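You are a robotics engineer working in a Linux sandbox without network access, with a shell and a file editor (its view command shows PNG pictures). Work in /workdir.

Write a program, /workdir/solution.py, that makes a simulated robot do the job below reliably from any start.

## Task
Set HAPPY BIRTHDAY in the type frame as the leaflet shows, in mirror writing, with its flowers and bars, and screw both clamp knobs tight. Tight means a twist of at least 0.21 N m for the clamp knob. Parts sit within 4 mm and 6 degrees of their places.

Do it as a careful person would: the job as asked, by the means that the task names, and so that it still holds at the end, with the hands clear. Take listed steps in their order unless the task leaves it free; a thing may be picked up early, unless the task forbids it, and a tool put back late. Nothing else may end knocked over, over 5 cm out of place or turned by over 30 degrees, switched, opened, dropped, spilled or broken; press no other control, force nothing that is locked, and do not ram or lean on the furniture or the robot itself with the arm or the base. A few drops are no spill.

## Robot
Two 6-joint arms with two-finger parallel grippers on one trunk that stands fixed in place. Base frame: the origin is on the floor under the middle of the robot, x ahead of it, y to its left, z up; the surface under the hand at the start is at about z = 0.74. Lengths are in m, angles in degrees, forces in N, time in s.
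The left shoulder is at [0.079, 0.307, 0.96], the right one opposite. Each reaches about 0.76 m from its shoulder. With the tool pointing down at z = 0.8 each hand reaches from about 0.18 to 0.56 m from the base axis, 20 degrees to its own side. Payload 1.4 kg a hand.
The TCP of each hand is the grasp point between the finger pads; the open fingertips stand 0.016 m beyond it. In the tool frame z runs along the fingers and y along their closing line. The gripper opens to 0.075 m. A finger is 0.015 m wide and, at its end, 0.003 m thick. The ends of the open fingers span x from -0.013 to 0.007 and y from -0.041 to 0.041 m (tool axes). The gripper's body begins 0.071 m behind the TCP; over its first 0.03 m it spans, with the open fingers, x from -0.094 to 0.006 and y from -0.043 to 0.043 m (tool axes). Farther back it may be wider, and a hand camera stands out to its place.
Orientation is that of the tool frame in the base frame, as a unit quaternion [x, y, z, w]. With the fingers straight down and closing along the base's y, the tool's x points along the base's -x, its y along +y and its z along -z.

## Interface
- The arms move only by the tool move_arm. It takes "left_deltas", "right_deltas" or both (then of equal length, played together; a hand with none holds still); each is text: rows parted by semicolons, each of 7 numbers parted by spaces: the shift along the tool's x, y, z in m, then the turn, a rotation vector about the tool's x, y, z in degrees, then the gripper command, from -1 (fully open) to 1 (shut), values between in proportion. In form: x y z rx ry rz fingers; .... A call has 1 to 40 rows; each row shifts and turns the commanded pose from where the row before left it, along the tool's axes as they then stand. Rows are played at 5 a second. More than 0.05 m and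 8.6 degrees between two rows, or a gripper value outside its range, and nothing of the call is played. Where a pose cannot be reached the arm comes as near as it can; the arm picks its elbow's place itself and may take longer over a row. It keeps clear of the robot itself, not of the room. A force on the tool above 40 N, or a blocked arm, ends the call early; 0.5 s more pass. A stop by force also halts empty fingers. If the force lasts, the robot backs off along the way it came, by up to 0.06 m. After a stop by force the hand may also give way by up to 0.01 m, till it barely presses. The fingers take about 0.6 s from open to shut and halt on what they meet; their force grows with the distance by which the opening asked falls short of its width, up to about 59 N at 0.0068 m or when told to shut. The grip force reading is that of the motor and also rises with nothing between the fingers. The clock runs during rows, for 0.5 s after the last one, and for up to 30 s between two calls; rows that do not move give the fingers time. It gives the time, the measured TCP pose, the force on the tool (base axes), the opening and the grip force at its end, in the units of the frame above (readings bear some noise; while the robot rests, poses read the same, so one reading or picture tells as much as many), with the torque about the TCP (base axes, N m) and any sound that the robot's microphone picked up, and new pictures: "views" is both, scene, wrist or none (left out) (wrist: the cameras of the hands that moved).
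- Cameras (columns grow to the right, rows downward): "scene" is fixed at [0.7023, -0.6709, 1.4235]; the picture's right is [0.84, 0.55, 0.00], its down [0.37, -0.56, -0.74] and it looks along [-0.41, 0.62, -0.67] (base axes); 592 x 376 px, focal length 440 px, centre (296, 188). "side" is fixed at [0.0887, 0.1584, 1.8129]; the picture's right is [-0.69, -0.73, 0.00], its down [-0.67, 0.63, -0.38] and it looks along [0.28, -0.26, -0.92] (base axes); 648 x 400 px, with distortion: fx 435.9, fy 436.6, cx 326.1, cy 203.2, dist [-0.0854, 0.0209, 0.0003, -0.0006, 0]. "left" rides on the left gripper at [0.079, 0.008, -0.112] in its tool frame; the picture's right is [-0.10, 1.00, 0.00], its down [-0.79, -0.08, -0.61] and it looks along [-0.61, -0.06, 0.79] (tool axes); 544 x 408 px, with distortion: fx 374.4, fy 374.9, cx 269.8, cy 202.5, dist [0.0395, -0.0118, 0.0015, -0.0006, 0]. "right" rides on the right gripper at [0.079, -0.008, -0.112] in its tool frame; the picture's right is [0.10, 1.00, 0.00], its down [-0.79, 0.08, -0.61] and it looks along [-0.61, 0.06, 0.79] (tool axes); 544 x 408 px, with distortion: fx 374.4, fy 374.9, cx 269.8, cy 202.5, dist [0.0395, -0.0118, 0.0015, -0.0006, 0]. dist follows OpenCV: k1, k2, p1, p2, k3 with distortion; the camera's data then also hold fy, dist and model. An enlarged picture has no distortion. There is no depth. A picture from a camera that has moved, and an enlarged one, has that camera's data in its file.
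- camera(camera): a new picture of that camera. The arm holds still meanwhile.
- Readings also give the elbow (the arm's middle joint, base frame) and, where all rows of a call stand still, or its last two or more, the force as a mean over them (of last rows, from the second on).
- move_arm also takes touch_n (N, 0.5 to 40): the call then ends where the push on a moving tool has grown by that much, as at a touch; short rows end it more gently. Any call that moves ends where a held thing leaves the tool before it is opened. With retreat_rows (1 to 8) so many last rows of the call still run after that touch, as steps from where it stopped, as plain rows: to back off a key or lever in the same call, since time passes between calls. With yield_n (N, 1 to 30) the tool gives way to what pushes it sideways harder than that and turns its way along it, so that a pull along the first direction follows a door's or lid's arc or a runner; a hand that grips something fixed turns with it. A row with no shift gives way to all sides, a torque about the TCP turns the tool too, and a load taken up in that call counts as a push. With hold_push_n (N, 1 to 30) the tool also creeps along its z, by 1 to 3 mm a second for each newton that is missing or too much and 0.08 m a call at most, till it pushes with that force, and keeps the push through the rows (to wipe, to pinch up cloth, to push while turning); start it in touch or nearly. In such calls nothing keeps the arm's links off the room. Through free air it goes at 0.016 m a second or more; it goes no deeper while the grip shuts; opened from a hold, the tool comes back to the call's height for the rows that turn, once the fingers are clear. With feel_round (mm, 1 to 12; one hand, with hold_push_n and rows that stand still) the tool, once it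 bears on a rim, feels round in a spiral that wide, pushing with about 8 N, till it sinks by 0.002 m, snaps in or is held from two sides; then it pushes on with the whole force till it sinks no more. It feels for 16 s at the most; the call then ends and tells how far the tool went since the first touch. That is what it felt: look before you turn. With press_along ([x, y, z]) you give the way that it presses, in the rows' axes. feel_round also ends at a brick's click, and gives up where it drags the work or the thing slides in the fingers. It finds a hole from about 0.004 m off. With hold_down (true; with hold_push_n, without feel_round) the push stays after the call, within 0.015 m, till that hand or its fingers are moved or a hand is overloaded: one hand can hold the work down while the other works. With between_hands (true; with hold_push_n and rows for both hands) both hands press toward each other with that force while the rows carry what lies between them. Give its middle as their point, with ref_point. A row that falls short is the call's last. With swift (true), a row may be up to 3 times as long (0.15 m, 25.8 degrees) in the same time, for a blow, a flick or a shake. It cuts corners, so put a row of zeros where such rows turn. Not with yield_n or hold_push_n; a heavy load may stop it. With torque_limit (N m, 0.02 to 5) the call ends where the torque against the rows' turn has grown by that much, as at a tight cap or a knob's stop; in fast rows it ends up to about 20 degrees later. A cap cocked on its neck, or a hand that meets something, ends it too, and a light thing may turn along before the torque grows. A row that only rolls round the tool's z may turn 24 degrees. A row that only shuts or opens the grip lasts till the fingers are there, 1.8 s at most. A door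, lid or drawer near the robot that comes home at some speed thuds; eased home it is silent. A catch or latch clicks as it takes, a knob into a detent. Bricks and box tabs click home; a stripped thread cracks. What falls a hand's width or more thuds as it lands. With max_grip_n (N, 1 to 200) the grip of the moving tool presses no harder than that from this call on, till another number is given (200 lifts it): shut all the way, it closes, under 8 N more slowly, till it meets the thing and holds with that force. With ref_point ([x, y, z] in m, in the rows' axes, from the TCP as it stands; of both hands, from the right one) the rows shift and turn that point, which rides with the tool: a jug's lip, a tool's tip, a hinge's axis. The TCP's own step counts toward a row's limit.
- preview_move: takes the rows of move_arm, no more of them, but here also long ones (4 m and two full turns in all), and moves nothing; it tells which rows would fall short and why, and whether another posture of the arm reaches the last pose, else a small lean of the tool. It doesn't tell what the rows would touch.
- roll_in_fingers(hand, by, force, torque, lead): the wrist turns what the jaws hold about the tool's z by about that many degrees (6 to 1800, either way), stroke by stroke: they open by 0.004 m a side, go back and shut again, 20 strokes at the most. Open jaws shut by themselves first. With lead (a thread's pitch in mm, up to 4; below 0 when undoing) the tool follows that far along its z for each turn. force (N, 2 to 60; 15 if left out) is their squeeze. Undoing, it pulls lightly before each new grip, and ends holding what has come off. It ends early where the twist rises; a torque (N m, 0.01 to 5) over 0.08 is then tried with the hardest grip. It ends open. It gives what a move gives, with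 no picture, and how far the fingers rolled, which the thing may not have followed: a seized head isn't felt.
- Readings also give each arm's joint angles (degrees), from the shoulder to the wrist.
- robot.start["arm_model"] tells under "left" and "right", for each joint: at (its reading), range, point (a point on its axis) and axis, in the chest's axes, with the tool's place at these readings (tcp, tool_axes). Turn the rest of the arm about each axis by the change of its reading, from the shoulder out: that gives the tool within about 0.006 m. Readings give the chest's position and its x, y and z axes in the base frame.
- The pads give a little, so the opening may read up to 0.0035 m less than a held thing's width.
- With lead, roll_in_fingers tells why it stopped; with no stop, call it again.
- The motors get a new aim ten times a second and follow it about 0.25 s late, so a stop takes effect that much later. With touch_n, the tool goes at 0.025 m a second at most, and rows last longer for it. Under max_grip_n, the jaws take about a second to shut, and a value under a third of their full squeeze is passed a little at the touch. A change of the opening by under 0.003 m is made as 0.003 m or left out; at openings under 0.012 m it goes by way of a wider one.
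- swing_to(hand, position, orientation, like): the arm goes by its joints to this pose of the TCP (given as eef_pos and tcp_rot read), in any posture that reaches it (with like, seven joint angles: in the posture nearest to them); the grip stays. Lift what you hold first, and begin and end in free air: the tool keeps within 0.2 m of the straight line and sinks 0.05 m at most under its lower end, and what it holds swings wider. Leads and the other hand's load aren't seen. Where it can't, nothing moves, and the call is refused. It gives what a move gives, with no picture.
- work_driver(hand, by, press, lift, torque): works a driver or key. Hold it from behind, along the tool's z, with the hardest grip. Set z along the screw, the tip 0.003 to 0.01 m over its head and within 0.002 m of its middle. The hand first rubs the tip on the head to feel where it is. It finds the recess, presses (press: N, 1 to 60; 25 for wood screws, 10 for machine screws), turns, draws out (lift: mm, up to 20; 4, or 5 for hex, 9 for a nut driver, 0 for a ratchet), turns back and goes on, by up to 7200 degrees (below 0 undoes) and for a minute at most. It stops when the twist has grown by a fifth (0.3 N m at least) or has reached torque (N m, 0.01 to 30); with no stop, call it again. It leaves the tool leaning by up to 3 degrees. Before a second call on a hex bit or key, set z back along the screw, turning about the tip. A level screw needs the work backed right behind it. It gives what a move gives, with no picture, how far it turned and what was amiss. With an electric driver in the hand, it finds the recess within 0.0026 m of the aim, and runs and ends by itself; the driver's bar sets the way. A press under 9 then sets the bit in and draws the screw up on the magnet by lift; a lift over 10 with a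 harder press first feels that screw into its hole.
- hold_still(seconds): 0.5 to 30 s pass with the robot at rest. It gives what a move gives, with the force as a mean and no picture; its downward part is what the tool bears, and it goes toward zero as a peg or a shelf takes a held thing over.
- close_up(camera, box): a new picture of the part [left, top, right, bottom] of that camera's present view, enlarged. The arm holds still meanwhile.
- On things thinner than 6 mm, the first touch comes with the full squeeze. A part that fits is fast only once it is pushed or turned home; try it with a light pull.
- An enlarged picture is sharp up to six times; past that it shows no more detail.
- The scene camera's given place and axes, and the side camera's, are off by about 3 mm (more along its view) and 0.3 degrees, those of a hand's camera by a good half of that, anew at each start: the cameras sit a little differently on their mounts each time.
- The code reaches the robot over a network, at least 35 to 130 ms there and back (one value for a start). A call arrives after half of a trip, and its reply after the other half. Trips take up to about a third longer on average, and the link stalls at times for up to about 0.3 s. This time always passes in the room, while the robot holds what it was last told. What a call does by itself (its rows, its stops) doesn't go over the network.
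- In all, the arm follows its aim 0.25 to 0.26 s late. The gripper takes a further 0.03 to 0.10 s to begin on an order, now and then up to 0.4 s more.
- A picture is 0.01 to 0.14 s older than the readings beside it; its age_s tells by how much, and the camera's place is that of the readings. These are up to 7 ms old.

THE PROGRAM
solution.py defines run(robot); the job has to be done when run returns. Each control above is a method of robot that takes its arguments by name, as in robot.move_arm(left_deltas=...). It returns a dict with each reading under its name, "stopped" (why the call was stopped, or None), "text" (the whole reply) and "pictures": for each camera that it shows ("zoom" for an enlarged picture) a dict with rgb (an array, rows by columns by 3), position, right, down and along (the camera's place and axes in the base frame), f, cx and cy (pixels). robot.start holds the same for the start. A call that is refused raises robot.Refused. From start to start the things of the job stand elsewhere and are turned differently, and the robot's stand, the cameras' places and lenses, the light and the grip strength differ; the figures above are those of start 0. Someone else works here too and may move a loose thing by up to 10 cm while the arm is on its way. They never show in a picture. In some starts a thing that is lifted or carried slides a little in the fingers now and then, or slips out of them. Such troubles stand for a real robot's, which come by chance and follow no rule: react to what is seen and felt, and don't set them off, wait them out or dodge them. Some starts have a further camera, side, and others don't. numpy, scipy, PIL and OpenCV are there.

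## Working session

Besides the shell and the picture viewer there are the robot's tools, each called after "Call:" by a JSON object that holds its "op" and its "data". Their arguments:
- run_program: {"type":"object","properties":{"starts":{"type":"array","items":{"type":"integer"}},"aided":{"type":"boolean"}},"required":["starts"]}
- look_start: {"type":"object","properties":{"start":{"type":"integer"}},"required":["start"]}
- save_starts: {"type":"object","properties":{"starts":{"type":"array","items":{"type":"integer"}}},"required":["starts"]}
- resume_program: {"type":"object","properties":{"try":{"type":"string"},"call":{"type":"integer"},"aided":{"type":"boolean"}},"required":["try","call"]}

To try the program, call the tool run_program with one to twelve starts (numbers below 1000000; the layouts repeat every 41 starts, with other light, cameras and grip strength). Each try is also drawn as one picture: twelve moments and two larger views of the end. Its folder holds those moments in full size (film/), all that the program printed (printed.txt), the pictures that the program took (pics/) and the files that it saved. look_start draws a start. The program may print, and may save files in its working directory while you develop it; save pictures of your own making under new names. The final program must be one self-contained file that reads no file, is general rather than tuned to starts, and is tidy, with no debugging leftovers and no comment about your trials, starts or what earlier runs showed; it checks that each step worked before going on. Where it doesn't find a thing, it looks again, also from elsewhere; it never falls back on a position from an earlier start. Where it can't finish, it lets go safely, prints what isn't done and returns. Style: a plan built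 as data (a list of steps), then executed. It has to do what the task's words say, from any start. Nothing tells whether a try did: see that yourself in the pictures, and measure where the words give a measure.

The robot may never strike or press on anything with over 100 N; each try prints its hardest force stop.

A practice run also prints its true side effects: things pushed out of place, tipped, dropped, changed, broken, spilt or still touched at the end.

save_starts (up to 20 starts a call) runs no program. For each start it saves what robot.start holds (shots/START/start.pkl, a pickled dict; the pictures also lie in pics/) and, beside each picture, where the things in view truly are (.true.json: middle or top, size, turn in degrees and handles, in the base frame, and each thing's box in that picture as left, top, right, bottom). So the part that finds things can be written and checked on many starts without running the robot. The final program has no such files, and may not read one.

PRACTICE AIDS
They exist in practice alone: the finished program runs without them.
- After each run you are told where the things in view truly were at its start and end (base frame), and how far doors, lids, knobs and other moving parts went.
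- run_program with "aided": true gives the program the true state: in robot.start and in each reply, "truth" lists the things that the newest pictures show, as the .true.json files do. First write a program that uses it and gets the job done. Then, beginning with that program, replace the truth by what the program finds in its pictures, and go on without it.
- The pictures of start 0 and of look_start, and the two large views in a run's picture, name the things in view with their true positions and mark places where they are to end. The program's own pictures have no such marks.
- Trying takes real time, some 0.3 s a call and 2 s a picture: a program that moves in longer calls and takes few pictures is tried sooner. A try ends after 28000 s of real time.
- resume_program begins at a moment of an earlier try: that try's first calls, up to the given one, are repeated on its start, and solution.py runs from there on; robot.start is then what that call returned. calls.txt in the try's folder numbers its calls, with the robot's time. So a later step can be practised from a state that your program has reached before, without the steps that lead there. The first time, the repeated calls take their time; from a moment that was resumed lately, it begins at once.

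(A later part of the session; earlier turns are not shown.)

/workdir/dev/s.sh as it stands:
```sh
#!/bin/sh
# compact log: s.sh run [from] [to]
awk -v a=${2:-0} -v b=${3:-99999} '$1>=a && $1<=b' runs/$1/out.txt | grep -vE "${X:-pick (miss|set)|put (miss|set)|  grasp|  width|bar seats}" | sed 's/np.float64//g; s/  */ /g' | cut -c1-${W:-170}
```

```bash
cd /workdir; cat src/g_job.py
```

```text
# ---------------------------------------------------------------- the job

PITCH, KNOB_SEATED = 1.0 * MM, 21 * MM
EASY_MOVE = 5
# Readings of the twist (N m) hold up to 0.1 of the joints' friction, and tight is 0.21.
RUNNING_TWIST, TIGHT_TWIST, FULL_TWIST = 0.15, 0.32, 0.4


class Typesetter:
    def __init__(self, robot):
        self.robot, self.world = robot, World()
        self.arms = {hand: Arm(robot, self.world, hand) for hand in SIDE}
        self.planner, self.dice = Planner(self.world), np.random.default_rng(0)
        self.busy, self.parts, self.lost_at, self.fallen = 'left', {}, {}, []

    def take_turn(self, hand):
        """The arm of this hand, with the other one out of its way."""
        for other in self.arms.values():
            if other.hand != hand:
                other.park()
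        self.busy = hand
        return self.arms[hand]

    # Looking.

    def look(self, arm):
        """Take a picture with the arm's camera and learn from it; return the things that it showed."""
        view = arm.view = arm.picture()
        self.world.aim(view)
        tool = arm.tool
        margin = grid([-.0015, .0015], [-.0015, .002], [-.0015, .0015])
        view.cover(apply(tool, prism(rectangle(0.096, 0.14, (-0.042, 0)), -0.09, -0.056)))
        for s in (-1, 1):
            view.cover(apply(tool, ((FINGER[:, None] + margin).reshape(-1, 3) + Y * arm.width / 2) * [1, s, 1]))
        if arm.held:
            view.balance(self.world.grey[arm.hand])
            self.check_grasp(arm, view)
            for hull in arm.held.shape.hulls:
                view.cover(apply(tool @ arm.grasp, (hull[:, None] + margin).reshape(-1, 3)))
        self.world.balance(view)
        view.things = self.world.observe(view)
        return view.things

    def check_grasp(self, arm, view):
        """See how the held thing lies between the fingers, and whether it has slid."""
        tool, thing = arm.tool, arm.held
        T = tool @ arm.first_grasp
        axes = carry(T[:3, 3] - apply(tool, TIP)) @ np.kron(np.eye(2), tool[:3, :3])
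        pivot = 0.2 if thing.kind == 'knob' else 1
        doubts = [axes @ np.diag((d * spread(1, 1)) ** 2) @ axes.T for d in ([0.8, 0.8, 0.6, 0.4, pivot, 0.4], [3.5, 1.2, 3.5, 0.8, 5 * pivot, 0.8])]
        stayed, slid = [fit_edges(view, thing.shape, T, doubt, play, Solids([]), True) for doubt, play in zip(doubts, (2 * MM, 9 * MM))]
        shares = [fit.share if fit is not None and fit.count >= 15 else 0 for fit in (stayed, slid)]
        self.log('  grasp', [fit and ((offset(arm.first_grasp, inv(tool) @ fit.T) / spread(1, 1)).round(1), round(float(fit.share), 2)) for fit in (stayed, slid)])
        if shares[1] > max(0.55, shares[0] + 0.18):
            arm.grasp = arm.first_grasp = inv(tool) @ slid.T
            arm.grasp_share = shares[1]
        elif shares[0] > max(0.5, arm.grasp_share - 0.05):
            arm.grasp, arm.grasp_share = inv(tool) @ stayed.T, max(shares[0], arm.grasp_share)
        along = seek_ends(view, thing.shape, stayed, doubts[0], Solids([]), 24 * MM) if thing.kind == 'bar' else None
        if along is not None and along.share > max(0.65, *shares):
            self.log('HELD ENDS', (inv(T) @ along.T)[:3, 3].round(4), shares, along.share, stayed.amiss, along.amiss, stayed.count, along.count)
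            arm.grasp = arm.first_grasp = inv(tool) @ along.T

    def scan(self, points, weights, heights, earlier=()):
        """Look from wherever shows the most weight of these points, from another side than the earlier views; return the view."""
        world, best, centre = self.world, (0, None, None), weights @ points / weights.sum()
        for hand, arm in self.arms.items():
            n = 1500
            targets = points[self.dice.choice(len(points), n, p=weights / weights.sum())]
            yaws, leans, tilts = self.dice.uniform([-180, -25, -25], [180, 45, 25], (n, 3)).T * DEG
            poses = np.array([downward(np.zeros(3), yaw, lean) @ turn(tilt * X) for yaw, lean, tilt in zip(yaws, leans, tilts)])
            sight = poses[:, :3, :3] @ [-0.45, 0, 0.893]
            eyes = targets + sight * (self.dice.uniform(*heights, n) / sight[:, 2])[:, None]
            poses[:, :3, 3] = eyes - poses[:, :3, :3] @ HAND_CAMERA[hand][:3, 3]
            costs = world.strain(hand, poses) + abs(world.angles_for(hand, poses) - world.angles(hand)).max(1) + 3 * (hand != self.busy)
            bulk, blind = arm.bulk()[::3], arm.blind_view()
            for k in np.flatnonzero(np.isfinite(costs))[:150]:
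                body = apply(poses[k], bulk)
                if body[:, 2].min() > world.cruise + 0.005 and world.easel.gap(body).min() > 0.035 and (body[:, 1] * SIDE[hand]).min() > -0.25:
                    blind.T = poses[k] @ HAND_CAMERA[hand]
                    gain = weights @ (self.shown(blind, points) * np.minimum(blind.detail(points), 1 / heights[0] / 3)) / (1 + costs[k] / 12)
                    gain *= min([1] + [np.linalg.norm(unit(blind.eye - centre) - unit(view.eye - centre)) for view in earlier])
                    best = max(best, (gain, hand, poses[k]), key=lambda option: option[0])
        if not best[0]:
            raise Trouble('there is no place left to look from')
        arm = self.take_turn(best[1])
        arm.rise()
        arm.opening = 0.0
        arm.travel(best[2])
        self.look(arm)
        return arm.view

    def shown(self, view, points):
        corners = points[:, None] + grid([-0.018, 0.018], [-0.018, 0.018], [0])
        return view.shows(corners).all(1) & (view.detail(points) > 0.7) & ~self.world.easel.hide(points, view.eye, 0.01)

    def overview(self):
        """The view from the fixed camera."""
        picture = self.robot.camera(camera='scene')['pictures']['scene']
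        view = View(picture, 'scene')
        view.T = camera_pose(picture)
        self.world.balance(view)
        return view

    def search(self, found, near=None, most=30):
        """Scan the table till found() holds, first round the point near and where stray wood shows; return whether it holds."""
        world, centre, sightings = self.world, self.world.frame.T[:3, 3], []
        points = grid(*[np.arange(a, b, 0.025) for a, b in WORK_AREA.T], [TABLE + 0.015])
        points = points[(points[:, 0] > centre[0] - 0.22) & (remoteness(points) < 0.77) & (world.easel.gap(points) > 0.01)]
        weights, interest = np.exp(-(np.linalg.norm(points - centre, axis=1) / 0.48) ** 4), np.full(len(points), 12.0)
        if near is not None:
            weights += 50 * np.exp(-((points - near)[:, :2] ** 2).sum(1) / 0.08 ** 2)
        for k in range(most):
            if found():
                break
            view = view if k else self.overview()
            sightings.append((view.eye, world.wood(view)))
            hinted = np.linalg.norm(points[:, None] - world.strays(sightings), axis=2).min(1, initial=1) < 0.03
            self.log('scan', dict(world.lacking()), hinted.sum())
            view = self.scan(points, weights + hinted * interest, (0.24, 0.34) if k < 15 and near is None else (0.2, 0.3))
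            shown = self.shown(view, points)
            weights[shown] *= 0.15
            interest[shown & hinted] *= 0.5
        return found()

    def inspect(self, thing, most):
        """Look at a thing from close above, each time from another side; yield the eye and the pose seen, in the frame's axes."""
        views, corners = [], thing.shape.corners
        for _ in range(most):
            points = apply(thing.T, np.linspace(corners.min(0), corners.max(0), 5 if thing.kind in LONG else 2))
            views.append(self.scan(points, np.ones(len(points)), (0.17, 0.27), views[-2:]))
            T = self.world.fit_freely(views[-1], thing)
            if T is not None:
                yield self.world.in_frame(views[-1].T)[:3, 3], self.world.in_frame(T)

    def locate(self, kind):
        """Find a thing that may lie anyhow by its colours, and view it from all sides; return its pose and whether it lies flat."""
        world, known, witnesses = self.world, list(self.world.things), []
        near = self.lost_at.get(kind, world.frame.T[:3, 3])
        points = grid(*[np.arange(a, b, 0.006) for a, b in WORK_AREA.T], TABLE + np.arange(9, 45, 7) * MM)
        points = points[world.easel.gap(points) > 0.01]
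        signs, spots = np.zeros((0, len(points))), grid(*[np.arange(a + 0.04, b - 0.08, 0.025) for a, b in WORK_AREA.T], [TABLE + 0.015])
        weights, centre = np.exp(-np.linalg.norm((spots - near)[:, :2], axis=1) / 0.05), None
        favour = 0.7 + 0.3 * np.exp(-np.linalg.norm(points - near, axis=1) / 0.15)
        for _ in range(32):
            if centre is None:
                view = self.scan(spots, weights, (0.2, 0.3))
                weights[self.shown(view, spots)] *= 0.1
            else:
                view = self.scan(centre + grid([-0.02, 0.02], [-0.02, 0.02], [0]) * (2 if kind in LONG else 0.5), np.ones(4),
                                 (0.15, 0.25), [w.view for w in sharp])
            for thing in [t for t in world.things if t.kind == kind and t not in known]:
                world.remove(thing)
            witnesses.append(Witness(view, [t for t in world.things if t.sure], world.easel))
            signs = np.vstack([signs, witnesses[-1].signs(kind, points)])
            count = np.isfinite(signs).sum(0)
            support = np.exp(np.nansum(np.log(signs + 0.03), 0) / np.maximum(count, 1)) * (1 - 0.3 ** count) * favour
            k = next(k for k in np.argsort(-support) if 0 < witnesses[-1].room.gap(points[k:k + 1]) < (0.025 if points[k, 2] > TABLE + 0.02 else 9))
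            centre = points[k] if support[k] > 0.17 else None
            sharp = [w for w, sign in zip(witnesses, signs[:, k]) if sign > 0.1 and w.view.detail(points[k]) > 0.8]
            self.log('  locate', kind, points[k], round(support[k], 2), signs[:, k].round(2))
            if centre is not None and len(sharp) >= 4:
                found = find_pose(sharp[-6:], kind, centre, world.floor(centre))
                if found:
                    self.lost_at[kind] = centre
                    return found
                favour *= 1 - 0.7 * np.exp(-((points - centre)[:, :2] ** 2).sum(1) / 0.03 ** 2)
        raise Trouble(f'no {kind} was found')

    # Handling.

    def pick(self, arm, thing, grip, opening):
        """Close in on the thing, grip it and lift it."""
        self.lost_at[thing.kind] = thing.middle
        arm.rise()
        arm.opening = opening
        arm.travel(arm.above(thing.T @ grip.T))
        first_try, thing.failures = not thing.failures, (*thing.failures, thing.T @ grip.T)
        if thing not in (self.look(arm) or self.look(arm)) and (first_try or not thing.sure) and not grip.rough:
            thing.missed = 1
            raise Trouble(f'the {thing.kind} is not where it was')
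        if not np.isfinite(self.planner.taking(thing.T, grip, thing)[0]):
            raise Trouble(f'something is in the way of the {thing.kind}')
        arm.glide(thing.T @ grip.T)
        self.look(arm)
        self.log('  pick miss', thing in arm.view.things, (offset(thing.T @ grip.T, arm.tool) / spread(1, 1)).round(1))
        if arm.settle(thing.T @ grip.T, np.array([1.5, 1.5, 1.2, 2, 2, 2]) * spread(1, 1), TIP) > 4.5:
            raise Trouble(f'the hand does not get to the {thing.kind}')
        self.log('  pick set ', (offset(thing.T @ grip.T, arm.tool) / spread(1, 1)).round(1))
        grasp = inv(arm.tool) @ thing.T
        arm.fingers(0, max_grip_n=200)
        self.log('  width', arm.width, grip.width, arm.reply[arm.hand + '_grip_force'])
        if not (6 * MM if grip.rough else grip.width - 2.8 * MM) < arm.width < grip.width + 2 * MM:
            arm.fingers(opening)
            thing.missed = 1
            raise Trouble(f'the fingers did not close on the {thing.kind}')
        self.world.remove(thing)
        thing.failures = ()
        grasp = shift(apply(grasp, grip.T[:3, 3]) * [1, 0, 1]) @ inv(grip.T)
        arm.take(thing, squared(grasp, thing.kind, arm.width) if grip.rough else grasp)
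        arm.rise()
        self.look(arm)

    def lower(self, arm, seat, tolerance=np.array([1, 1.5, 1.5, 1, 2, 1.5])):
        """Bring the held thing into its seat."""
        world = self.world

        def tool_at(T):
            return world.frame.T @ T @ inv(arm.grasp)

        arm.travel(arm.above(tool_at(seat.clear[0])))
        self.look(arm)
        if not (arm.held.placed or seat.stud) and world.solids().gap(apply(world.frame.T @ seat.home, arm.held.shape.edges[:, :3])).min() < 0:
            raise Trouble(f'something lies where the {arm.held.kind} was to go')
        for T in seat.clear:
            if abs(offset(arm.tool, tool_at(T))[:3]).max() > 2 * MM:
                arm.glide(tool_at(T), pace=6 * MM)
                self.look(arm)
            self.log('  put miss', (offset(world.frame.T @ T, arm.tool @ arm.grasp) / spread(1, 1)).round(1))
            miss = arm.settle(tool_at(T), tolerance * spread(1, 1) * (1 if T is seat.clear[-1] else 1.6), arm.grasp[:3, 3])
            self.log('  put set ', (offset(world.frame.T @ T, arm.tool @ arm.grasp) / spread(1, 1)).round(1))
            if miss > 3.5:
                raise Trouble(f'the {arm.held.kind} does not get to its place')
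        arm.glide(*map(tool_at, seat.touch), pace=4 * MM, touching=True)
        self.log('  put down', (offset(world.frame.T @ seat.touch[-1], arm.tool @ arm.grasp) / spread(1, 1)).round(1))

    def put(self, arm, seat, rough=False):
        """Bring the held thing into its seat and let go; return whether it is seen to lie there."""
        world, thing = self.world, arm.held
        spot = apply(world.frame.T, seat.home[:3, 3])
        try:
            self.lower(arm, seat)
            hang = apply(arm.tool @ arm.grasp, thing.shape.corners)[:, 2].min() - world.floor(spot)
            if hang > seat.hang and (thing.placed or arm.bumps < 2):
                raise Trouble(f'the {thing.kind} does not go down')
        except Trouble:
            if not thing.placed:
                arm.bumps += 1
                self.planner.failed_spots.append(spot)
            raise
        arm.fingers(arm.width + 2 * MM + 2 * seat.release)
        thing.T, thing.merit = world.frame.T @ seat.home, 1.0
        self.lost_at[thing.kind] = thing.middle
        world.add(thing, np.r_[2.5 * MM, 2.5 * MM, LYING_FLAT[2:5], (4 if rough else 1) * min(5 * DEG, 2 * MM / thing.shape.radius)])
        if thing.placed:
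            world.make_room(thing)
        if seat.shove:
            arm.glide(shift(seat.shove * world.frame.T[:3, 0] + 1.5 * MM * (Y + Z)) @ arm.tool, pace=5 * MM, touching=True, rest=1)
            arm.glide(shift(-4 * MM * world.frame.T[:3, 0]) @ arm.tool, rest=0, touching=True)
        if rough:
            arm.glide(arm.tool @ shift(-15 * MM * Z), rest=0, touching=True)
        arm.rise()
        return thing in self.look(arm) and not (thing.placed and hang > 3 * MM)

    def lay_down(self, arm):
        """Lay the held thing on a free part of the table, as upright as the grasp allows; return whether it is seen to stand there."""
< truncated lines 257-410 >
...        raise Trouble('the type frame was not seen clearly')
        self.log('frame', self.world.frame.T[:3, 3], 'easel', [(m, T[:2, 3], heading(T)) for m, T in found])

    def find_parts(self):
        self.search(lambda: not self.world.lacking(), most=20)
        self.world.found_at = [thing.T[:2, 3] for thing in self.world.things]

    def fetch_far_parts(self):
        """While the frame is empty the hand can reach low over it: bring in the parts that lie behind it."""
        world, planner = self.world, self.planner
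        for _ in range(24):
            for thing in [t for t in world.things if not t.sure]:
                self.search(lambda: not world.lacking()[thing.kind], thing.middle, 4)
            far = [thing for kind in STOCK for thing in world.loose(kind) if world.in_frame(thing.T)[0, 3] > 0 and planner.takeable(thing) > 6]
            if not far:
                break
            self.bring_in(far[0], planner.cheapest(planner.rough_moves(far[0]), None))

    def set_part(self, name, kind, seat, place):
        """Bring a part into its seat in the frame and make sure that it lies flat there."""
        thing, seen = next((t for t in self.world.things if t.placed and np.array_equal(t.place, place)), None), False
        if thing is None:
            arm = self.take_for(kind, seat)
            thing, thing.placed, thing.place = arm.held, True, place
            self.planner.failed_grips.append(inv(arm.grasp))
            seen = self.put(arm, seat) and kind not in LONG and place[1, 3] < INSIDE[1] - WIDTH[kind]
        self.log('  lies', seen, (offset(self.world.frame.T @ seat.home, thing.T) / spread(1, 1)).round(1))
        if not (seen or self.lies_flat(thing)):
            self.world.remove(thing)
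            self.fallen.append(kind)
            raise Trouble(f'the {kind} does not lie flat in the frame')
        self.parts[name], self.planner.failed_grips = thing, []

    def lies_flat(self, thing):
        """Whether the thing lies flat on the frame's bed, going by where sight lines from different sides to its top corners cross."""
        top, lines, flat_enough = thing.shape.hulls[0][4:], [], False
        for eye, T in self.inspect(thing, 8):
            lines.append((apply(T, top), unit(eye - apply(T, top))))
            rise = crossings(*map(np.array, zip(*lines)))[:, 2].max() - BED - top[0, 2]
            baseline = max(np.linalg.norm(sights - lines[-1][1], axis=1).mean() for _, sights in lines)
            flat_enough = rise < (4.5 if thing.kind in LONG else 3) * MM
            self.log('  inspected', round(rise / MM, 1), round(baseline, 2), (offset(thing.place, self.world.in_frame(thing.T)) / spread(1, 1))[[0, 1, 5]].round(1))
            if (flat_enough and baseline > 0.45) or len(lines) == 4:
                break
        return flat_enough

    def outline(self, name):
        """A part's corners, in the frame's axes."""
        thing = self.parts[name]
        return apply(self.world.in_frame(thing.T), thing.shape.corners)

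    def lay_bar(self, row, x):
        """Lay a spacing bar at x, or as far short of it as the arms need."""
        if row:
            face = min(self.outline(name)[:, 0].min() for name in self.parts) - BAR[1] / 2
            seats = [bar_seat(face, gap * MM, 0) for gap in (5, 8, 11, 14, 17, 20) if face - gap * MM > -0.035 or gap == 5]
        else:
            seats = [bar_seat(x, 4.5 * MM, 13.5 * MM)] + [bar_seat(x, gap * MM, 0) for gap in (12, 20, 28)]
        costs = [self.planner.seat_cost('bar', seat) + (3 if row else 4) * k for k, seat in enumerate(seats)]
        self.log('bar seats', costs)
        self.set_part(('bar', row), 'bar', seats[np.argmin(costs)], flat(x, 0, np.pi / 2, BED))

    def set_block(self, row, k, x, y):
        kind, bar = ROWS[row][k], self.world.in_frame(self.parts['bar', row].T)
        face = bar[0, 3] + (y - bar[1, 3]) * bar[0, 0] / bar[1, 0] - BAR[1] / 2
        backed = face > x + DEPTH / 2 - 4 * MM
        gap = max(0, self.outline((row, k - 1))[:, 1].max() - (y - WIDTH[kind] / 2)) if k else 0
        last = k == len(ROWS[row]) - 1
        seat = block_seat(face - DEPTH / 2, y, gap + 4 * MM, (13 if last else 6 if k else 4) * MM, (16 if backed else 13) * MM)
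        if last:
            seat.hang = 4.5 * MM
        self.set_part((row, k), kind, seat, flat(x, y, -np.pi / 2, BED))

    def shortfall(self, name):
        """How far a part lies short of its place toward the far rail, at its worst corner."""
        thing = self.parts[name]
        return apply(thing.place, thing.shape.corners)[:, 0].min() - self.outline(name)[:, 0].min()

    def push_up(self, names, allowed):
        """Push those of these parts that lie short toward the far rail, with all that is before them.

        What still looks a little short after several pushes has gone as far as it goes.
        """
        pushes = Counter()
        for _ in range(2 * len(names) + 4):
            excess = {name: self.shortfall(name) - np.interp(pushes[name], (1, 4), (allowed, 3.6 * MM)) for name in names}
            name = max(excess, key=excess.get)
            thing, corners = self.parts[name], self.outline(name)
            self.log('short', [round(self.shortfall(n) / MM, 1) for n in names])
            if excess[name] < 0:
                return
            pushes[name] += 1
            y = corners[:, 1].mean()
            if thing.kind == 'bar':
                y += np.clip(8 * (corners[corners[:, 1] < y, 0].min() - corners[corners[:, 1] > y, 0].min()), -0.04, 0.04)
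            home = apply(thing.place, thing.shape.corners)[:, 0].min()
            moved = {t: (self.world.frame.T @ t.place - t.T)[:3, 3] * X for t in self.parts.values() if t is thing or t.place[0, 3] > home + 0.02}
            self.push([corners[:, 0].min() - 11 * MM, y, BED + 7 * MM], [home + 4 * MM, y, BED + 7 * MM], moved)
            next(self.inspect(thing, 3), None)
        raise Trouble('the type does not close up')

    def lay_clamp(self, x):
        self.set_part('clamp', 'clamp', clamp_seat(x), flat(x, 0, np.pi / 2, BED))

    def roll(self, arm, stud, tool, yaws, heights, **options):
        """Turn the hand about a stud, from the first of these headings and heights of the knob to the second."""
        n = int(abs(yaws[1] - yaws[0]) / (7.5 * DEG)) + 3
        arm.follow([self.world.angles_for(arm.hand, self.world.frame.T @ flat(*stud, np.interp(s, (0, 1), yaws), np.interp(s, (0, 1), heights)) @ tool)
                    for s in eased(n)], **options)

    def start_knob(self, k):
        """Press a knob onto its stud and turn it till a light pull shows that the thread has caught."""
        world, stud = self.world, STUDS[k]
        arm = self.take_for('knob', knob_seat(stud))
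        for aside in grid([0, -1, 1], [0, -1, 1])[[0, 0, 1, 2, 3, 6, 0]] * 1.2 * MM:
            yaws = self.planner.swivel(arm.hand, stud, inv(arm.grasp))
            seat = knob_seat(stud + aside, yaws[0])
            self.lower(arm, seat, np.array([0.6, 0.6, 1.5, 1, 1, 4]))
            self.log('knob pressed', np.array(yaws) / DEG, world.in_frame(arm.tool @ arm.grasp)[:3, 3] / MM)
            self.roll(arm, stud, inv(arm.grasp), yaws, [seat.touch[0][2, 3]] * 2, touching=True)
            low = arm.tool
            arm.glide(shift(7 * MM * Z) @ low, pace=3 * MM, touching=True)
            self.log('knob pulled', world.in_frame(low @ arm.grasp)[:3, 3] / MM, (arm.tool - low)[:3, 3] / MM, arm.reply[arm.hand + '_contact_force'])
            if (arm.tool - low)[2, 3] < 3 * MM and world.in_frame(low @ arm.grasp)[2, 3] < STUD_TOP - MM:
                thing, thing.placed, thing.T = arm.held, True, world.frame.T @ flat(*stud, 0, STUD_TOP - 5 * MM)
                arm.glide(low, pace=3 * MM, touching=True, rest=0)
                arm.fingers(2 * (KNOB_RADIUS + seat.release))
                self.parts['knob', k] = world.add(thing, np.r_[0.3 * MM, 0.3 * MM, 1.5 * MM, LYING_FLAT[3:5], DEG])
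                return
        raise Trouble('the knob does not catch on its stud')

    def grip_knob(self, arm, k, tool, yaw, force, look):
        """Take hold of a knob on its stud with the hand at this heading; return the knob's height."""
        world, stud, thing = self.world, STUDS[k], self.parts['knob', k]
        height, opening = world.in_frame(thing.T)[2, 3], 2 * KNOB_RADIUS + 12 * MM
        goal = world.frame.T @ flat(*stud, yaw, height) @ tool
        now = world.in_frame(arm.tool @ inv(tool))
        if arm.opening > 2 * KNOB_RADIUS and np.linalg.norm(now[:3, 3] - [*stud, height]) < 0.01 and now[2, 2] > np.cos(4 * DEG):
            arm.opening = opening
            self.roll(arm, stud, tool, (yaw + 0.3 - (yaw + 0.3 - heading(now)) % (2 * np.pi), yaw), [height] * 2, rest=1)
            arm.command_known = False
        else:
            arm.rise()
            arm.opening = opening
            arm.travel(arm.above(goal))
            self.look(arm)
            arm.glide(goal)
        if look:
            self.look(arm)
            height = max(POST_TOP, world.in_frame(thing.T)[2, 3])
            self.log('  knob seen', thing in arm.view.things, (world.in_frame(thing.T)[:3, 3] / MM).round(1))
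        arm.settle(world.frame.T @ flat(*stud, yaw, height) @ tool, np.array([1.8, 1.8, 1.8, 2, 2, 5]) * spread(1, 1), TIP)
        arm.fingers(0, max_grip_n=force)
        self.log('  knob grip', arm.width)
        if abs(arm.width - 2 * KNOB_RADIUS) > 3 * MM:
            raise Trouble('the fingers did not close on the knob')
        return height

    def tighten_knob(self, k):
        """Run a knob down stroke by stroke till it resists; then draw it up in small steps with the full grip, reading the twist."""
        world, stud, thing = self.world, STUDS[k], self.parts['knob', k]
        options = [(cost + SWITCH_COST * (hand != self.busy), hand, grip.T) for hand in SIDE
                   for cost, grip in zip(self.planner.final_grips(hand, thing, knob_seat(stud)), GRIPS['knob'])]
        _, hand, tool = min(options, key=lambda option: option[0])
        arm, (first, last), resists = self.take_turn(hand), self.planner.swivel(hand, stud, tool), False
        for count in range(int(8 * 2 * np.pi / (first - last)) + 5):
            height = self.grip_knob(arm, k, tool, first, 200 if resists else 35, resists or count % 2 == 0)
            yaws, twists = np.arange(first, max(last, first - 70 * DEG), -4 * DEG) if resists else np.linspace(first, last, 4), [0]
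            for step in zip(yaws, yaws[1:]):
                self.roll(arm, stud, tool, step, [height - 0.5 * MM] * 2, touching=True, rest=0)
                twists.append(arm.reply[hand + '_ft_torque'][2])
                if min(twists[-2:]) > FULL_TWIST if resists else twists[-1] > RUNNING_TWIST:
                    break
            self.log('stroke', resists, round(height / MM, 1), np.array([first, step[1]]) / DEG, twists[1:], arm.width)
            arm.fingers(2 * KNOB_RADIUS + 12 * MM)
            if resists and max(map(min, twists, twists[1:])) > TIGHT_TWIST and height < KNOB_SEATED + 2 * MM:
                return arm.rise()
            thing.T = shift(-min(PITCH * (first - step[1]) / (2 * np.pi), height - POST_TOP) * Z) @ thing.T
            world.cov[world.slots[thing][2], world.slots[thing][2]] += (0.4 * MM) ** 2
            resists = max(twists) > RUNNING_TWIST
        raise Trouble('the knob does not come tight')

    def proof_read(self):
        """See that every part lies flat in its place."""
        parts = {thing for thing in self.parts.values() if thing.place is not None}
        for thing in parts:
            self.world.loosen(thing, 1, 0.7 * MM / thing.shape.radius / DEG)
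        unseen, views = {thing for thing in parts if thing.kind in WIDTH}, []
        while unseen and len(views) < 4:
            points = np.array([thing.middle for thing in unseen])
            views.append(self.scan(points, np.ones(len(points)), (0.2, 0.28), views))
            unseen -= views[-1].things
        misses = {thing: offset(thing.place, self.world.in_frame(thing.T)) for thing in parts}
        self.log('proof', [(thing.kind, *(misses[thing][[0, 1, 5]] / [MM, MM, DEG]).round(1)) for thing in parts if np.linalg.norm(misses[thing][:2]) > 1.5 * MM], [t.kind for t in unseen])
        for thing, miss in misses.items():
            if thing in unseen or np.linalg.norm(miss[:3]) > 4 * MM or abs(miss[5]) > 6 * DEG:
                raise Trouble(f'the {thing.kind} is not in its place')

    def finish(self):
        for arm in self.arms.values():
            arm.park()


def make_plan():
    """The steps, each as its description, its method and that method's arguments."""
    steps = [('find the type frame', Typesetter.find_frame, ()), ('find the parts', Typesetter.find_parts, ()),
             ('fetch the parts behind the frame', Typesetter.fetch_far_parts, ())]
    x = INSIDE[0]
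    for row, text in enumerate(ROWS):
        steps.append((f'lay spacing bar {row + 1}', Typesetter.lay_bar, (row, x - BAR[1] / 2)))
        if row:
            steps.append(('close up the first row', Typesetter.push_up, ([('bar', row)], 1.5 * MM)))
        x, y = x - BAR[1] - DEPTH, -INSIDE[1]
        for k, kind in enumerate(text):
            steps.append((f'set {kind} of {text}', Typesetter.set_block, (row, k, x + DEPTH / 2, y + WIDTH[kind] / 2)))
            y += WIDTH[kind]
    steps += [('close up the second row', Typesetter.push_up, ([(1, k) for k in range(len(ROWS[1]))], 2 * MM)),
              ('lay the clamp bar', Typesetter.lay_clamp, (x - CLAMP[1] / 2,))]
    for k in range(len(STUDS)):
        steps += [(f'start knob {k + 1} on its stud', Typesetter.start_knob, (k,)), (f'screw knob {k + 1} tight', Typesetter.tighten_knob, (k,))]
    return steps + [('check the forme', Typesetter.proof_read, ()), ('take the hands clear', Typesetter.finish, ())]


PLAN = make_plan()
ATTEMPTS = 7


def carry_out(job, step):
    """Do one step, recovering and trying again after trouble; return the last trouble if it stays undone."""
    _, method, arguments = step
    job.arms[job.busy].command_known, trouble = False, None
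    for _ in range(ATTEMPTS):
        try:
            if trouble:
                job.recover()
            return method(job, *arguments)
        except Exception as error:
            job.log('TROUBLE', step[0], error, '' if isinstance(error, Trouble) else _tb.format_exc())
            trouble = error
    return trouble


def run(robot):
    job = Typesetter(robot)
    for k, step in enumerate(PLAN):
        job.log('==', step[0])
        trouble = carry_out(job, step)
        if trouble:
            carry_out(job, ('let go', Typesetter.let_go, ()))
            carry_out(job, PLAN[-1])
            print(f'Stopped: {trouble}. Not done: ' + '; '.join(text for text, _, _ in PLAN[k:]) + '.')
            return
    print('The type is set and both knobs are tight.')
```

```bash
cd /workdir; sed -n 255,412p src/g_job.py
```

```text
    def lay_down(self, arm):
        """Lay the held thing on a free part of the table, as upright as the grasp allows; return whether it is seen to stand there."""
        planner, thing, grip = self.planner, arm.held, Grip(inv(arm.grasp), arm.width, 0)
        thing.placed = False
        seats = sorted(planner.set_downs(thing.kind, arm.hand, grip, planner.resting_places(thing, arm.tool[:3, 3])), key=lambda s: s[0])
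        if not seats:
            raise Trouble(f'there is no place to lay the {thing.kind} down')
        _, seat = min(seats[:25], key=lambda s: s[0] + planner.putting(s[1], grip, thing) + 3 * self.dice.random())
        self.log('lay down', thing.kind, round(_, 1), (self.world.frame.T @ seat.home)[:2, 3], seat.home[2, :3].round(2), seat.clear[0][2, :3].round(2))
        return self.put(arm, seat, True) and seat.home[2, 2] > 0.9

    def stroke(self, stroke, moved, degrees):
        """Make a stroke that moves these things by their ways and may turn them so far; return the things seen afterwards."""
        arm, start = self.take_turn(stroke.hand), shift(stroke.start) @ stroke.T
        arm.rise()
        arm.opening = 0.0
        arm.travel(arm.above(start))
        self.look(arm)
        arm.glide(start)
        if arm.settle(start, spread(1.5, 3), TIP) > 4:
            raise Trouble('the fingers do not get to the start of their stroke')
        self.log('  stroke from', (offset(start, arm.tool) / spread(1, 1)).round(1))
        ends = [shift(p - stroke.press * Z) @ stroke.T for p in (stroke.start, stroke.end)]
        arm.glide(*ends[not stroke.press:], pace=5 * MM, touching=True)
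        self.log('  stroked', (offset(shift(stroke.end) @ stroke.T, arm.tool) / spread(1, 1)).round(1))
        arm.glide(shift(4 * MM * unit(stroke.start - stroke.end) + stroke.press * Z) @ arm.tool, touching=True, rest=0)
        for thing, way in moved.items():
            thing.T = shift(way) @ thing.T
            self.world.loosen(thing, 2 + np.linalg.norm(way) / MM / 10, min(degrees, 3 * MM / thing.shape.radius / DEG))
        arm.rise()
        return self.look(arm)

    def push(self, start, end, moved):
        """Push with shut fingertips from one point of the frame to another."""
        stroke = self.planner.pushing(*apply(self.world.frame.T, np.array([start, end])))
        self.log('push', stroke.cost, stroke.hand)
        if stroke.hand is None:
            raise Trouble('there is no room to push')
        self.stroke(stroke, moved, 4)

    def bring_in(self, thing, move):
        """Make this move with a thing that lies badly for the hands, or draw it nearer if that is the easier way."""
        stroke = self.planner.drawing(thing) if move is None or move.cost > EASY_MOVE else Stroke(np.inf)
        self.log('bring in', thing.kind, thing.T[:2, 3], move and (round(move.cost, 1), move.hand, (move.T @ move.grip.T)[:3, 2], round(move.grip.cost, 1)),
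                 stroke.hand and (round(stroke.cost, 1), stroke.hand, stroke.T[:3, 3], stroke.way, stroke.T[:3, 2], stroke.T[:3, 0]))
        if stroke.hand and (move is None or stroke.cost < move.cost - EASY_MOVE):
            self.lost_at[thing.kind] = thing.middle + stroke.way
            thing.failures += (stroke.T,)
            thing.missed = thing not in self.stroke(stroke, {thing: stroke.way}, 15)
            thing.failures = thing.failures[:-1]
        elif move:
            self.make(move, True)
        else:
            raise Trouble(f'the {thing.kind} is out of reach')

    def take_for(self, kind, seat):
        """Get a thing of this kind into a hand that can bring it into the seat; return that arm."""
        world, second_looks = self.world, 0
        for _ in range(14):
            if not self.search(lambda: world.loose(kind), self.lost_at.get(kind), 16):
                self.rescue(kind)
                continue
            move = self.planner.plan(world.loose(kind), seat, self.busy)
            if move is None or move.seat is None:
                thing = move.thing if move else world.loose(kind)[0]
                self.bring_in(thing, self.planner.cheapest(self.planner.rough_moves(thing), None))
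                continue
            if move.seat is seat and move.thing.unread and second_looks < 4:
                second_looks += 1
                self.log('second look', kind, move.thing.lead)
                self.scan(move.thing.middle[None], np.ones(1), (0.17, 0.27), [self.arms[self.busy].view][:second_looks - 1])
                continue
            self.log('move', kind, move.hand, 'cost %.1f' % move.cost, 'direct' if move.seat is seat else 'relay', move.T[:2, 3], move.grip.T[:3, 3] / MM, move.grip.T[:3, 2], move.opening)
            arm = self.make(move, move.seat is not seat)
            if arm.held:
                return arm
        raise Trouble(f'the {kind} could not be taken')

    def make(self, move, relay):
        arm, move.thing.T = self.take_turn(move.hand), move.T
        self.pick(arm, move.thing, move.grip, move.opening)
        if relay:
            move.thing.missed = not (self.lay_down(arm) if move.grip.rough else self.put(arm, move.seat))
        return arm

    def rescue(self, kind):
        """Find a fallen thing and turn it over, grip by grip, till it stands upright on the table."""
        world, failures = self.world, (np.eye(4),)
        for _ in range(8):
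            T, lies_flat = self.locate(kind)
            self.log('located', kind, lies_flat, apply(T, SHAPES[kind].middle), T[2, :3].round(2), round(heading(T) / DEG), find_pose.note)
            if lies_flat and world.floor(T[:3, 3]) == TABLE and (abs(T[2, 2]) if kind == 'bar' else T[2, 2]) > 0.9:
                return
            doubt = spread(1.5, 2 * MM / SHAPES[kind].radius / DEG) * ([1, 1, 0.3, 0.3, 0.3, 1] if lies_flat else 1)
            thing = world.add(Thing(kind, T, 1.0, SAFE_LEAD, failures=failures), doubt)
            try:
                move = self.planner.righting(thing)
                self.log('righting', move and (round(move.cost, 1), move.hand, move.grip.cost, (T @ move.grip.T)[:3, 2].round(2), move.seat.home[2, :3].round(2), move.seat.clear[0][2, :3].round(2)))
                self.make(move, True) if move else self.bring_in(thing, None)
            finally:
                world.remove(thing)
        raise Trouble(f'the {kind} does not come upright')

    def let_go(self):
        """After trouble: lift the hands clear, and lay down on the table whatever they still hold."""
        self.arms[self.busy].command_known = False
        for arm in self.arms.values():
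            if arm.dropped:
                self.lost_at[arm.dropped] = arm.tool[:3, 3]
                self.fallen, arm.dropped = self.fallen + [arm.dropped] * (arm.dropped not in self.fallen), None
            if arm.held:
                arm.fingers(0)
            elif arm.width > 6 * MM and not arm.opening:
                arm.fingers(arm.width + 10 * MM)
            arm.rise()
            thing = arm.held
            if thing and (not self.lay_down(arm) or thing.kind in self.fallen):
                self.world.remove(thing)
                self.fallen += [thing.kind] * (thing.kind not in self.fallen)

    def recover(self):
        self.let_go()
        while self.fallen:
            self.rescue(self.fallen[0])
            self.fallen.pop(0)

    # The steps.

    def find_frame(self):
        """Find the frame and the leaflet behind it, from well above the table."""
        for arm in self.arms.values():
            arm.swing(ik(arm.hand, arm.home()))
        for x, y, yaw, hand in itertools.product((0.38, 0.3), (0.17, 0.06), (60, 30), SIDE):
            arm = self.take_turn(hand)
            arm.opening = 0.0
            arm.travel(downward([x, y * SIDE[hand], 0.93], -yaw * DEG * SIDE[hand], -5 * DEG))
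            self.look(arm)
            if self.world.frame_guess is not None:
                break
        else:
            raise Trouble('the type frame was not found')
        frame, found = self.world.frame_guess, []
        for hand, lean in ((arm.hand, 35), *itertools.product(SIDE, (45, 25))):
            arm = self.take_turn(hand)
            arm.travel(downward([frame[0, 3] - 0.06, frame[1, 3] + 0.06 * SIDE[hand], 0.98], -15 * DEG * SIDE[hand], lean * DEG))
            self.look(arm)
            found.append(find_leaflet(arm.view, frame))
            if found[-1][0] > 0.55:
                break
        self.world.easel = EASEL.at(max(found, key=lambda entry: entry[0])[1])
        for _ in range(8):
            if self.world.frame is None:
                points = apply(self.world.frame_guess, grid([-0.08, 0, 0.08], [-0.1, 0, 0.1], [BED]))
                self.scan(points, self.dice.uniform(0.5, 1, len(points)), (0.27, 0.38))
        if self.world.frame is None:
            raise Trouble('the type frame was not seen clearly')
        self.log('frame', self.world.frame.T[:3, 3], 'easel', [(m, T[:2, 3], heading(T)) for m, T in found])
```

```bash
cd /workdir; X=XXXX W=230 sh dev/s.sh 047_start57 290 400
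```

```text
 290 502 scan {'bar': 1} 16
 292 506 scan {'bar': 1} 19
 294 510 scan {'bar': 1} 21
 296 514 scan {'bar': 1} 21
 298 517 move bar left cost 2.3 direct [0.386 0.302] [-1. 0. 23.] [ 0. 0. -1.] 0.036000000000000004
 302 524 pick miss True [14.1 -2.6 1. 0. 0. -0.1]
 303 526 pick set [ 0.1 -1.1 0.9 0. 0.6 -0.2]
 304 526 width 0.017 0.018000000000000002 52.4
 306 529 grasp [(array([-0. , -0. , 0.2, -0. , -0.3, -0.1]), 0.87), (array([-0.1, -0.1, 1.3, -0. , -0.5, -0.2]), 0.82)]
 308 533 grasp [(array([-0. , -0. , 0.2, -0. , -0.1, -0.2]), 0.74), (array([-0. , -0.1, 1. , -0. , -0.3, -0.2]), 0.73)]
 310 535 grasp [(array([-0. , -0.1, 0.2, -0. , -0.3, -0.2]), 0.84), (array([-0.1, -0.1, 1.2, -0. , -0.7, -0.3]), 0.9)]
 310 535 put miss [-0.5 0.2 -0.1 -0. 0.1 -0.1]
 310 535 put set [-0.5 0.2 -0.1 -0. 0.1 -0.1]
 312 537 grasp [(array([-0. , -0.1, 0.2, -0. , -0.3, -0.1]), 0.87), (array([-0.1, -0.1, 0.9, -0. , -0.9, -0.1]), 0.87)]
 312 537 put miss [ 1.3 -0.8 5.2 -0.3 -0.4 -0.2]
 316 542 put set [ 1.2 -0.8 1. -0.2 -0.2 0.1]
 317 545 put down [ 2.6 -0.3 5.6 -0. -0.6 0.2]
 320 548 lies False [ 1.6 -4. 0. -0. -0. 0.9]
 322 552 inspected 4.9 0.0 [-3.8 -3.9 0.9]
 324 558 inspected 4.6 0.73 [-3.5 -2.2 1.2]
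 326 561 inspected 6.1 0.72 [-3.5 -2.2 1.2]
 329 573 inspected 6.1 0.91 [-3.5 -2.2 1.2]
 329 573 TROUBLE lay spacing bar 2 the bar does not lie flat in the frame 
 333 578 locate bar [0.474 0.106 0.763] 0.48 [0.67]
 336 590 locate bar [0.474 0.112 0.756] 0.73 [0.66 0.95]
 338 594 locate bar [0.474 0.112 0.756] 0.82 [0.66 0.95 0.93]
 340 599 locate bar [0.474 0.112 0.756] 0.87 [0.66 0.95 0.93 0.98]
 340 599 located bar False [0.473 0.082 0.759] [-0.07 0.01 1. ] 90 ([((1.27), False, [0.1, -0.0, 1.0]), ((1.27), False, [0.1, -0.0, 1.0]), ((1.27), False, [0.1, -0.0, 1.0]), ((1.27), False, [0.1, 0.0, -1.0]), ((1.27), False, [0.1,
 340 599 righting ((19.2), 'left', 11.0, array([-0.01, 0. , -1. ]), array([0., 0., 1.]), array([0., 0., 1.]))
 344 613 pick miss True [-1.4 1.5 2.5 0.1 0.3 0.1]
 348 618 pick set [-1.2 1.4 1.9 -0.1 0.1 0.1]
 349 619 width 0.0 0.018000000000000002 40.3
 350 620 TROUBLE lay spacing bar 2 the fingers did not close on the bar 
 355 626 locate bar [0.474 0.07 0.756] 0.65 [0.92]
 357 633 locate bar [0.474 0.07 0.763] 0.84 [0.89 0.94]
 359 638 locate bar [0.474 0.07 0.763] 0.9 [0.89 0.94 0.93]
 361 641 locate bar [0.474 0.076 0.763] 0.89 [0.87 0.93 0.94 0.8 ]
 361 641 located bar False [0.477 0.082 0.759] [-0.06 -0.05 1. ] 90 ([((1.27), False, [-0.1, -0.0, 1.0]), ((1.26), False, [0.1, 0.0, 1.0]), ((1.26), False, [0.1, -0.0, -1.0]), ((1.25), False, [-0.1, 0.1, -1.0]), ((1.1), False, [-0
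 361 641 righting ((15.9), 'left', 7.0, array([ 0.05, 0. , -1. ]), array([0., 0., 1.]), array([0., 0., 1.]))
 365 657 pick miss True [-0.9 1.7 3.1 0.1 -0.1 0. ]
 370 663 pick set [-1.1 1.4 2.4 -0.3 -0.5 -0. ]
 371 664 width 0.0 0.018000000000000002 40.0
 372 665 TROUBLE lay spacing bar 2 the fingers did not close on the bar 
 377 671 locate bar [0.48 0.082 0.756] 0.7 [0.97]
 379 677 locate bar [0.48 0.082 0.756] 0.89 [0.97 0.94]
 381 682 locate bar [0.48 0.082 0.756] 0.95 [0.97 0.94 0.94]
 383 687 locate bar [0.474 0.082 0.763] 0.91 [0.94 0.94 0.92 0.81]
 383 687 located bar False [0.477 0.082 0.758] [0.07 0.03 1. ] -90 ([((1.29), False, [0.1, 0.0, 1.0]), ((1.29), False, [0.1, 0.0, 1.0]), ((1.29), False, [0.1, -0.0, 1.0]), ((1.29), False, [0.1, -0.0, -1.0]), ((1.29), False, [-0.1,
 383 687 righting ((17.7), 'left', 11.0, array([ 0.03, -0. , -1. ]), array([-0., -0., 1.]), array([-0., -0., 1.]))
 387 702 pick miss True [-1.1 1.5 2.1 -0.1 0.3 0. ]
 391 707 pick set [-1. 1.6 1.5 -0.4 0.3 0.2]
 392 708 width 0.0 0.018000000000000002 40.3
 393 709 TROUBLE lay spacing bar 2 the fingers did not close on the bar 
 398 716 locate bar [0.48 0.082 0.756] 0.68 [0.95]
 400 723 locate bar [0.48 0.082 0.756] 0.89 [0.95 0.96]
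```

```bash
cd /workdir; ls runs/047_start57 | tr '\n' ' ' | cut -c1-1800; echo; cat dev/mont.py; X=XXXX W=200 sh dev/s.sh 047_start57 0 75
```

```text
calls.txt film film.png log.pkl o0006.jpg o0008.jpg o0013.jpg o0015.jpg o0017.jpg o0019.jpg o0022.jpg o0024.jpg o0027.jpg o0029.jpg o0031.jpg o0035.jpg o0037.jpg o0040.jpg o0045.jpg o0047.jpg o0049.jpg o0051.jpg o0053.jpg o0055.jpg o0058.jpg o0060.jpg o0062.jpg o0064.jpg o0070.jpg o0073.jpg o0076.jpg o0080.jpg o0082.jpg o0085.jpg o0087.jpg o0089.jpg o0091.jpg o0098.jpg o0102.jpg o0104.jpg o0107.jpg o0109.jpg o0111.jpg o0114.jpg o0121.jpg o0125.jpg o0127.jpg o0131.jpg o0133.jpg o0135.jpg o0138.jpg o0144.jpg o0148.jpg o0150.jpg o0154.jpg o0156.jpg o0158.jpg o0160.jpg o0166.jpg o0170.jpg o0172.jpg o0175.jpg o0177.jpg o0179.jpg o0181.jpg o0187.jpg o0191.jpg o0193.jpg o0196.jpg o0198.jpg o0200.jpg o0202.jpg o0208.jpg o0213.jpg o0215.jpg o0225.jpg o0227.jpg o0229.jpg o0235.jpg o0246.jpg o0248.jpg o0255.jpg o0258.jpg o0260.jpg o0263.jpg o0265.jpg o0267.jpg o0269.jpg o0275.jpg o0277.jpg o0280.jpg o0286.jpg o0288.jpg o0290.jpg o0292.jpg o0294.jpg o0296.jpg o0298.jpg o0300.jpg o0302.jpg o0306.jpg o0308.jpg o0310.jpg o0312.jpg o0320.jpg o0322.jpg o0324.jpg o0326.jpg o0329.jpg o0333.jpg o0336.jpg o0338.jpg o0340.jpg o0342.jpg o0344.jpg o0355.jpg o0357.jpg o0359.jpg o0361.jpg o0363.jpg o0365.jpg o0377.jpg o0379.jpg o0381.jpg o0383.jpg o0385.jpg o0387.jpg o0398.jpg o0400.jpg o0404.jpg o0406.jpg o0409.jpg o0411.jpg o0422.jpg o0424.jpg o0426.jpg o0428.jpg o0430.jpg o0432.jpg o0443.jpg o0445.jpg o0448.jpg o0450.jpg o0452.jpg o0455.jpg o0457.jpg o0459.jpg out.txt pics printed.txt s0000.pkl s0008.pkl s0031.pkl s0076.pkl s0098.pkl s0121.pkl s0144.pkl s0166.pkl s0187.pkl s0208.pkl s0280.pkl s0470.pkl solution.py 

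import os
import sys, cv2, numpy as np, os
def mont(files,out,cols=3,scale=1):
    ims=[cv2.imread(f) if isinstance(f,str) else f[:,:,::-1].copy() for f in files]
    for f,im in zip(files,ims):
        if isinstance(f,str): cv2.putText(im,os.path.basename(f)[:-4],(5,15),0,.5,(0,255,255),1)
    H=max(i.shape[0] for i in ims);W=max(i.shape[1] for i in ims)
    ims=[cv2.copyMakeBorder(i,0,H-i.shape[0],0,W-i.shape[1],0) for i in ims]
    cols=min(cols,len(ims))
    while len(ims)%cols: ims.append(np.zeros_like(ims[0]))
    m=np.vstack([np.hstack(ims[j:j+cols]) for j in range(0,len(ims),cols)])
    if scale!=1: m=cv2.resize(m,None,fx=scale,fy=scale,interpolation=cv2.INTER_AREA if scale<1 else cv2.INTER_CUBIC)
    cv2.imwrite(out,m)
if __name__=='__main__':
    mont([f for f in sys.argv[3:] if os.path.exists(f)],'/workdir/tmp/a.png',int(sys.argv[1]),float(sys.argv[2]))
 0 0 == find the type frame
 8 14 frame [0.464 0.101 0.74 ] easel [((0.7300023776303002), array([0.665, 0.114]), (0.0))]
 8 14 == find the parts
 9 14 scan {'*': 2, 'H': 2, 'P': 2, 'Y': 2, 'B': 1, 'R': 1, 'T': 1, 'D': 1, 'bar': 2, 'clamp': 1, 'knob': 2} 156
 13 21 scan {'*': 2, 'H': 2, 'P': 2, 'Y': 1, 'B': 1, 'R': 1, 'T': 1, 'D': 1, 'bar': 1, 'clamp': 1, 'knob': 2} 125
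 15 26 scan {'*': 2, 'H': 1, 'P': 2, 'Y': 1, 'B': 1, 'R': 1, 'T': 1, 'D': 1, 'clamp': 1, 'knob': 2} 91
 17 33 scan {'*': 1, 'P': 1, 'Y': 1, 'B': 1, 'R': 1, 'D': 1, 'clamp': 1, 'knob': 2} 86
 19 38 scan {'*': 1, 'P': 1, 'B': 1, 'R': 1, 'D': 1, 'clamp': 1, 'knob': 1} 76
 22 50 scan {'*': 1, 'B': 1, 'R': 1} 38
 24 54 scan {'*': 1, 'B': 1, 'R': 1} 21
 27 62 scan {'*': 1} 22
 29 66 scan {'*': 1} 11
 31 70 == fetch the parts behind the frame
 31 70 == lay spacing bar 1
 31 70 bar seats [(0.28054806327150456), (4.0064), (8.0064), (12.0064)]
 31 70 move bar left cost 0.3 direct [0.359 0.336] [ 1.794 -0. 22.931] [-0.174 0. -0.985] 0.036000000000000004
 37 78 pick miss True [ 0.5 -0.7 -0.3 0. 0.2 -0.2]
 37 78 pick set [ 0.5 -0.7 -0.3 0. 0.2 -0.2]
 38 79 width 0.017 0.018000000000000002 51.7
 40 82 grasp [(array([-0.3, 0.1, -0. , -0.1, -0.7, -0.3]), 0.89), (array([-0.7, 0.1, 0.4, -0.1, -0.8, -0.4]), 0.89)]
 41 84 STOPPED move_arm stopped in row 6 (left hand): the held thing left the tool; the commanded pose is now the measured one
 41 84 TROUBLE lay spacing bar 1 the bar slipped from the fingers 
 45 89 locate bar [0.438 0.298 0.784] 0.61 [0.93]
 47 93 locate bar [0.414 0.298 0.749] 0.77 [0.92 0.94]
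 49 100 locate bar [0.408 0.298 0.749] 0.77 [0.92 0.93 0.76]
 51 104 locate bar [0.408 0.298 0.749] 0.78 [0.92 0.93 0.76 0.83]
 51 104 located bar True [0.386 0.302 0.747] [-0. -0. -1.] 173 ([((1.31), True, [0.0, -0.0, 1.0]), ((1.31), True, [0.0, 0.0, -1.0]), ((1.31), True, [-0.0, -0.0, -1.0]), ((1.31), True, [-0.0, -0.0, -1.
 51 104 bar seats [(1.762595861057172), (5.085093328757406), (9.085093328757488), (13.085093328757488)]
 51 104 move bar left cost 3.2 direct [0.562 0.436] [ 7.134 -0. 21.356] [-0.5 0. -0.866] 0.036000000000000004
 55 117 pick miss True [-0.3 -1.2 0.7 -0.3 -0.3 0.1]
 55 117 pick set [-0.3 -1.2 0.7 -0.3 -0.3 0.1]
 56 119 width 0.0166 0.018000000000000002 52.4
 58 121 grasp [(array([ 0.1, 0.1, 0.1, 0. , -0.2, 0. ]), 0.9), (array([-0.5, 0.1, 0.7, 0. , -0.1, 0.1]), 0.87)]
 60 127 grasp [(array([ 0. , 0.1, 0.1, -0. , -0.2, 0. ]), 0.9), (array([-1.6, 0. , 1.3, -0. , 0.1, 0.1]), 0.83)]
 62 129 grasp [(array([-0. , 0. , -0. , -0. , -0.1, -0. ]), 0.88), (array([-0.9, 0. , 0.6, -0. , -0. , 0. ]), 0.87)]
 62 129 put miss [-0.3 -0.6 0.5 0.1 0. -0.3]
 62 129 put set [-0.3 -0.6 0.5 0.1 0. -0.3]
 64 132 grasp [(array([-0.2, -0. , -0. , 0. , -0.1, 0. ]), 0.9), (array([-0.6, -0. , 0.2, 0. , -0.1, 0. ]), 0.88)]
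 64 132 put miss [-0.4 -0.6 1.1 -0.1 -0.1 0.3]
 64 132 put set [-0.4 -0.6 1.1 -0.1 -0.1 0.3]
 65 135 put down [-0.1 0.9 0.1 0.3 0.2 0.4]
 70 141 lies False [-0.2 -0.7 0. -0. -0. 0. ]
 73 154 inspected 0.6 0.0 [-0.3 -0.6 -0. ]
 0 0 ENDS bar [ 0.013 -0. -0.001] 0.9444444444444444 0.9696969696969697 1.0 0.25 68 64
```

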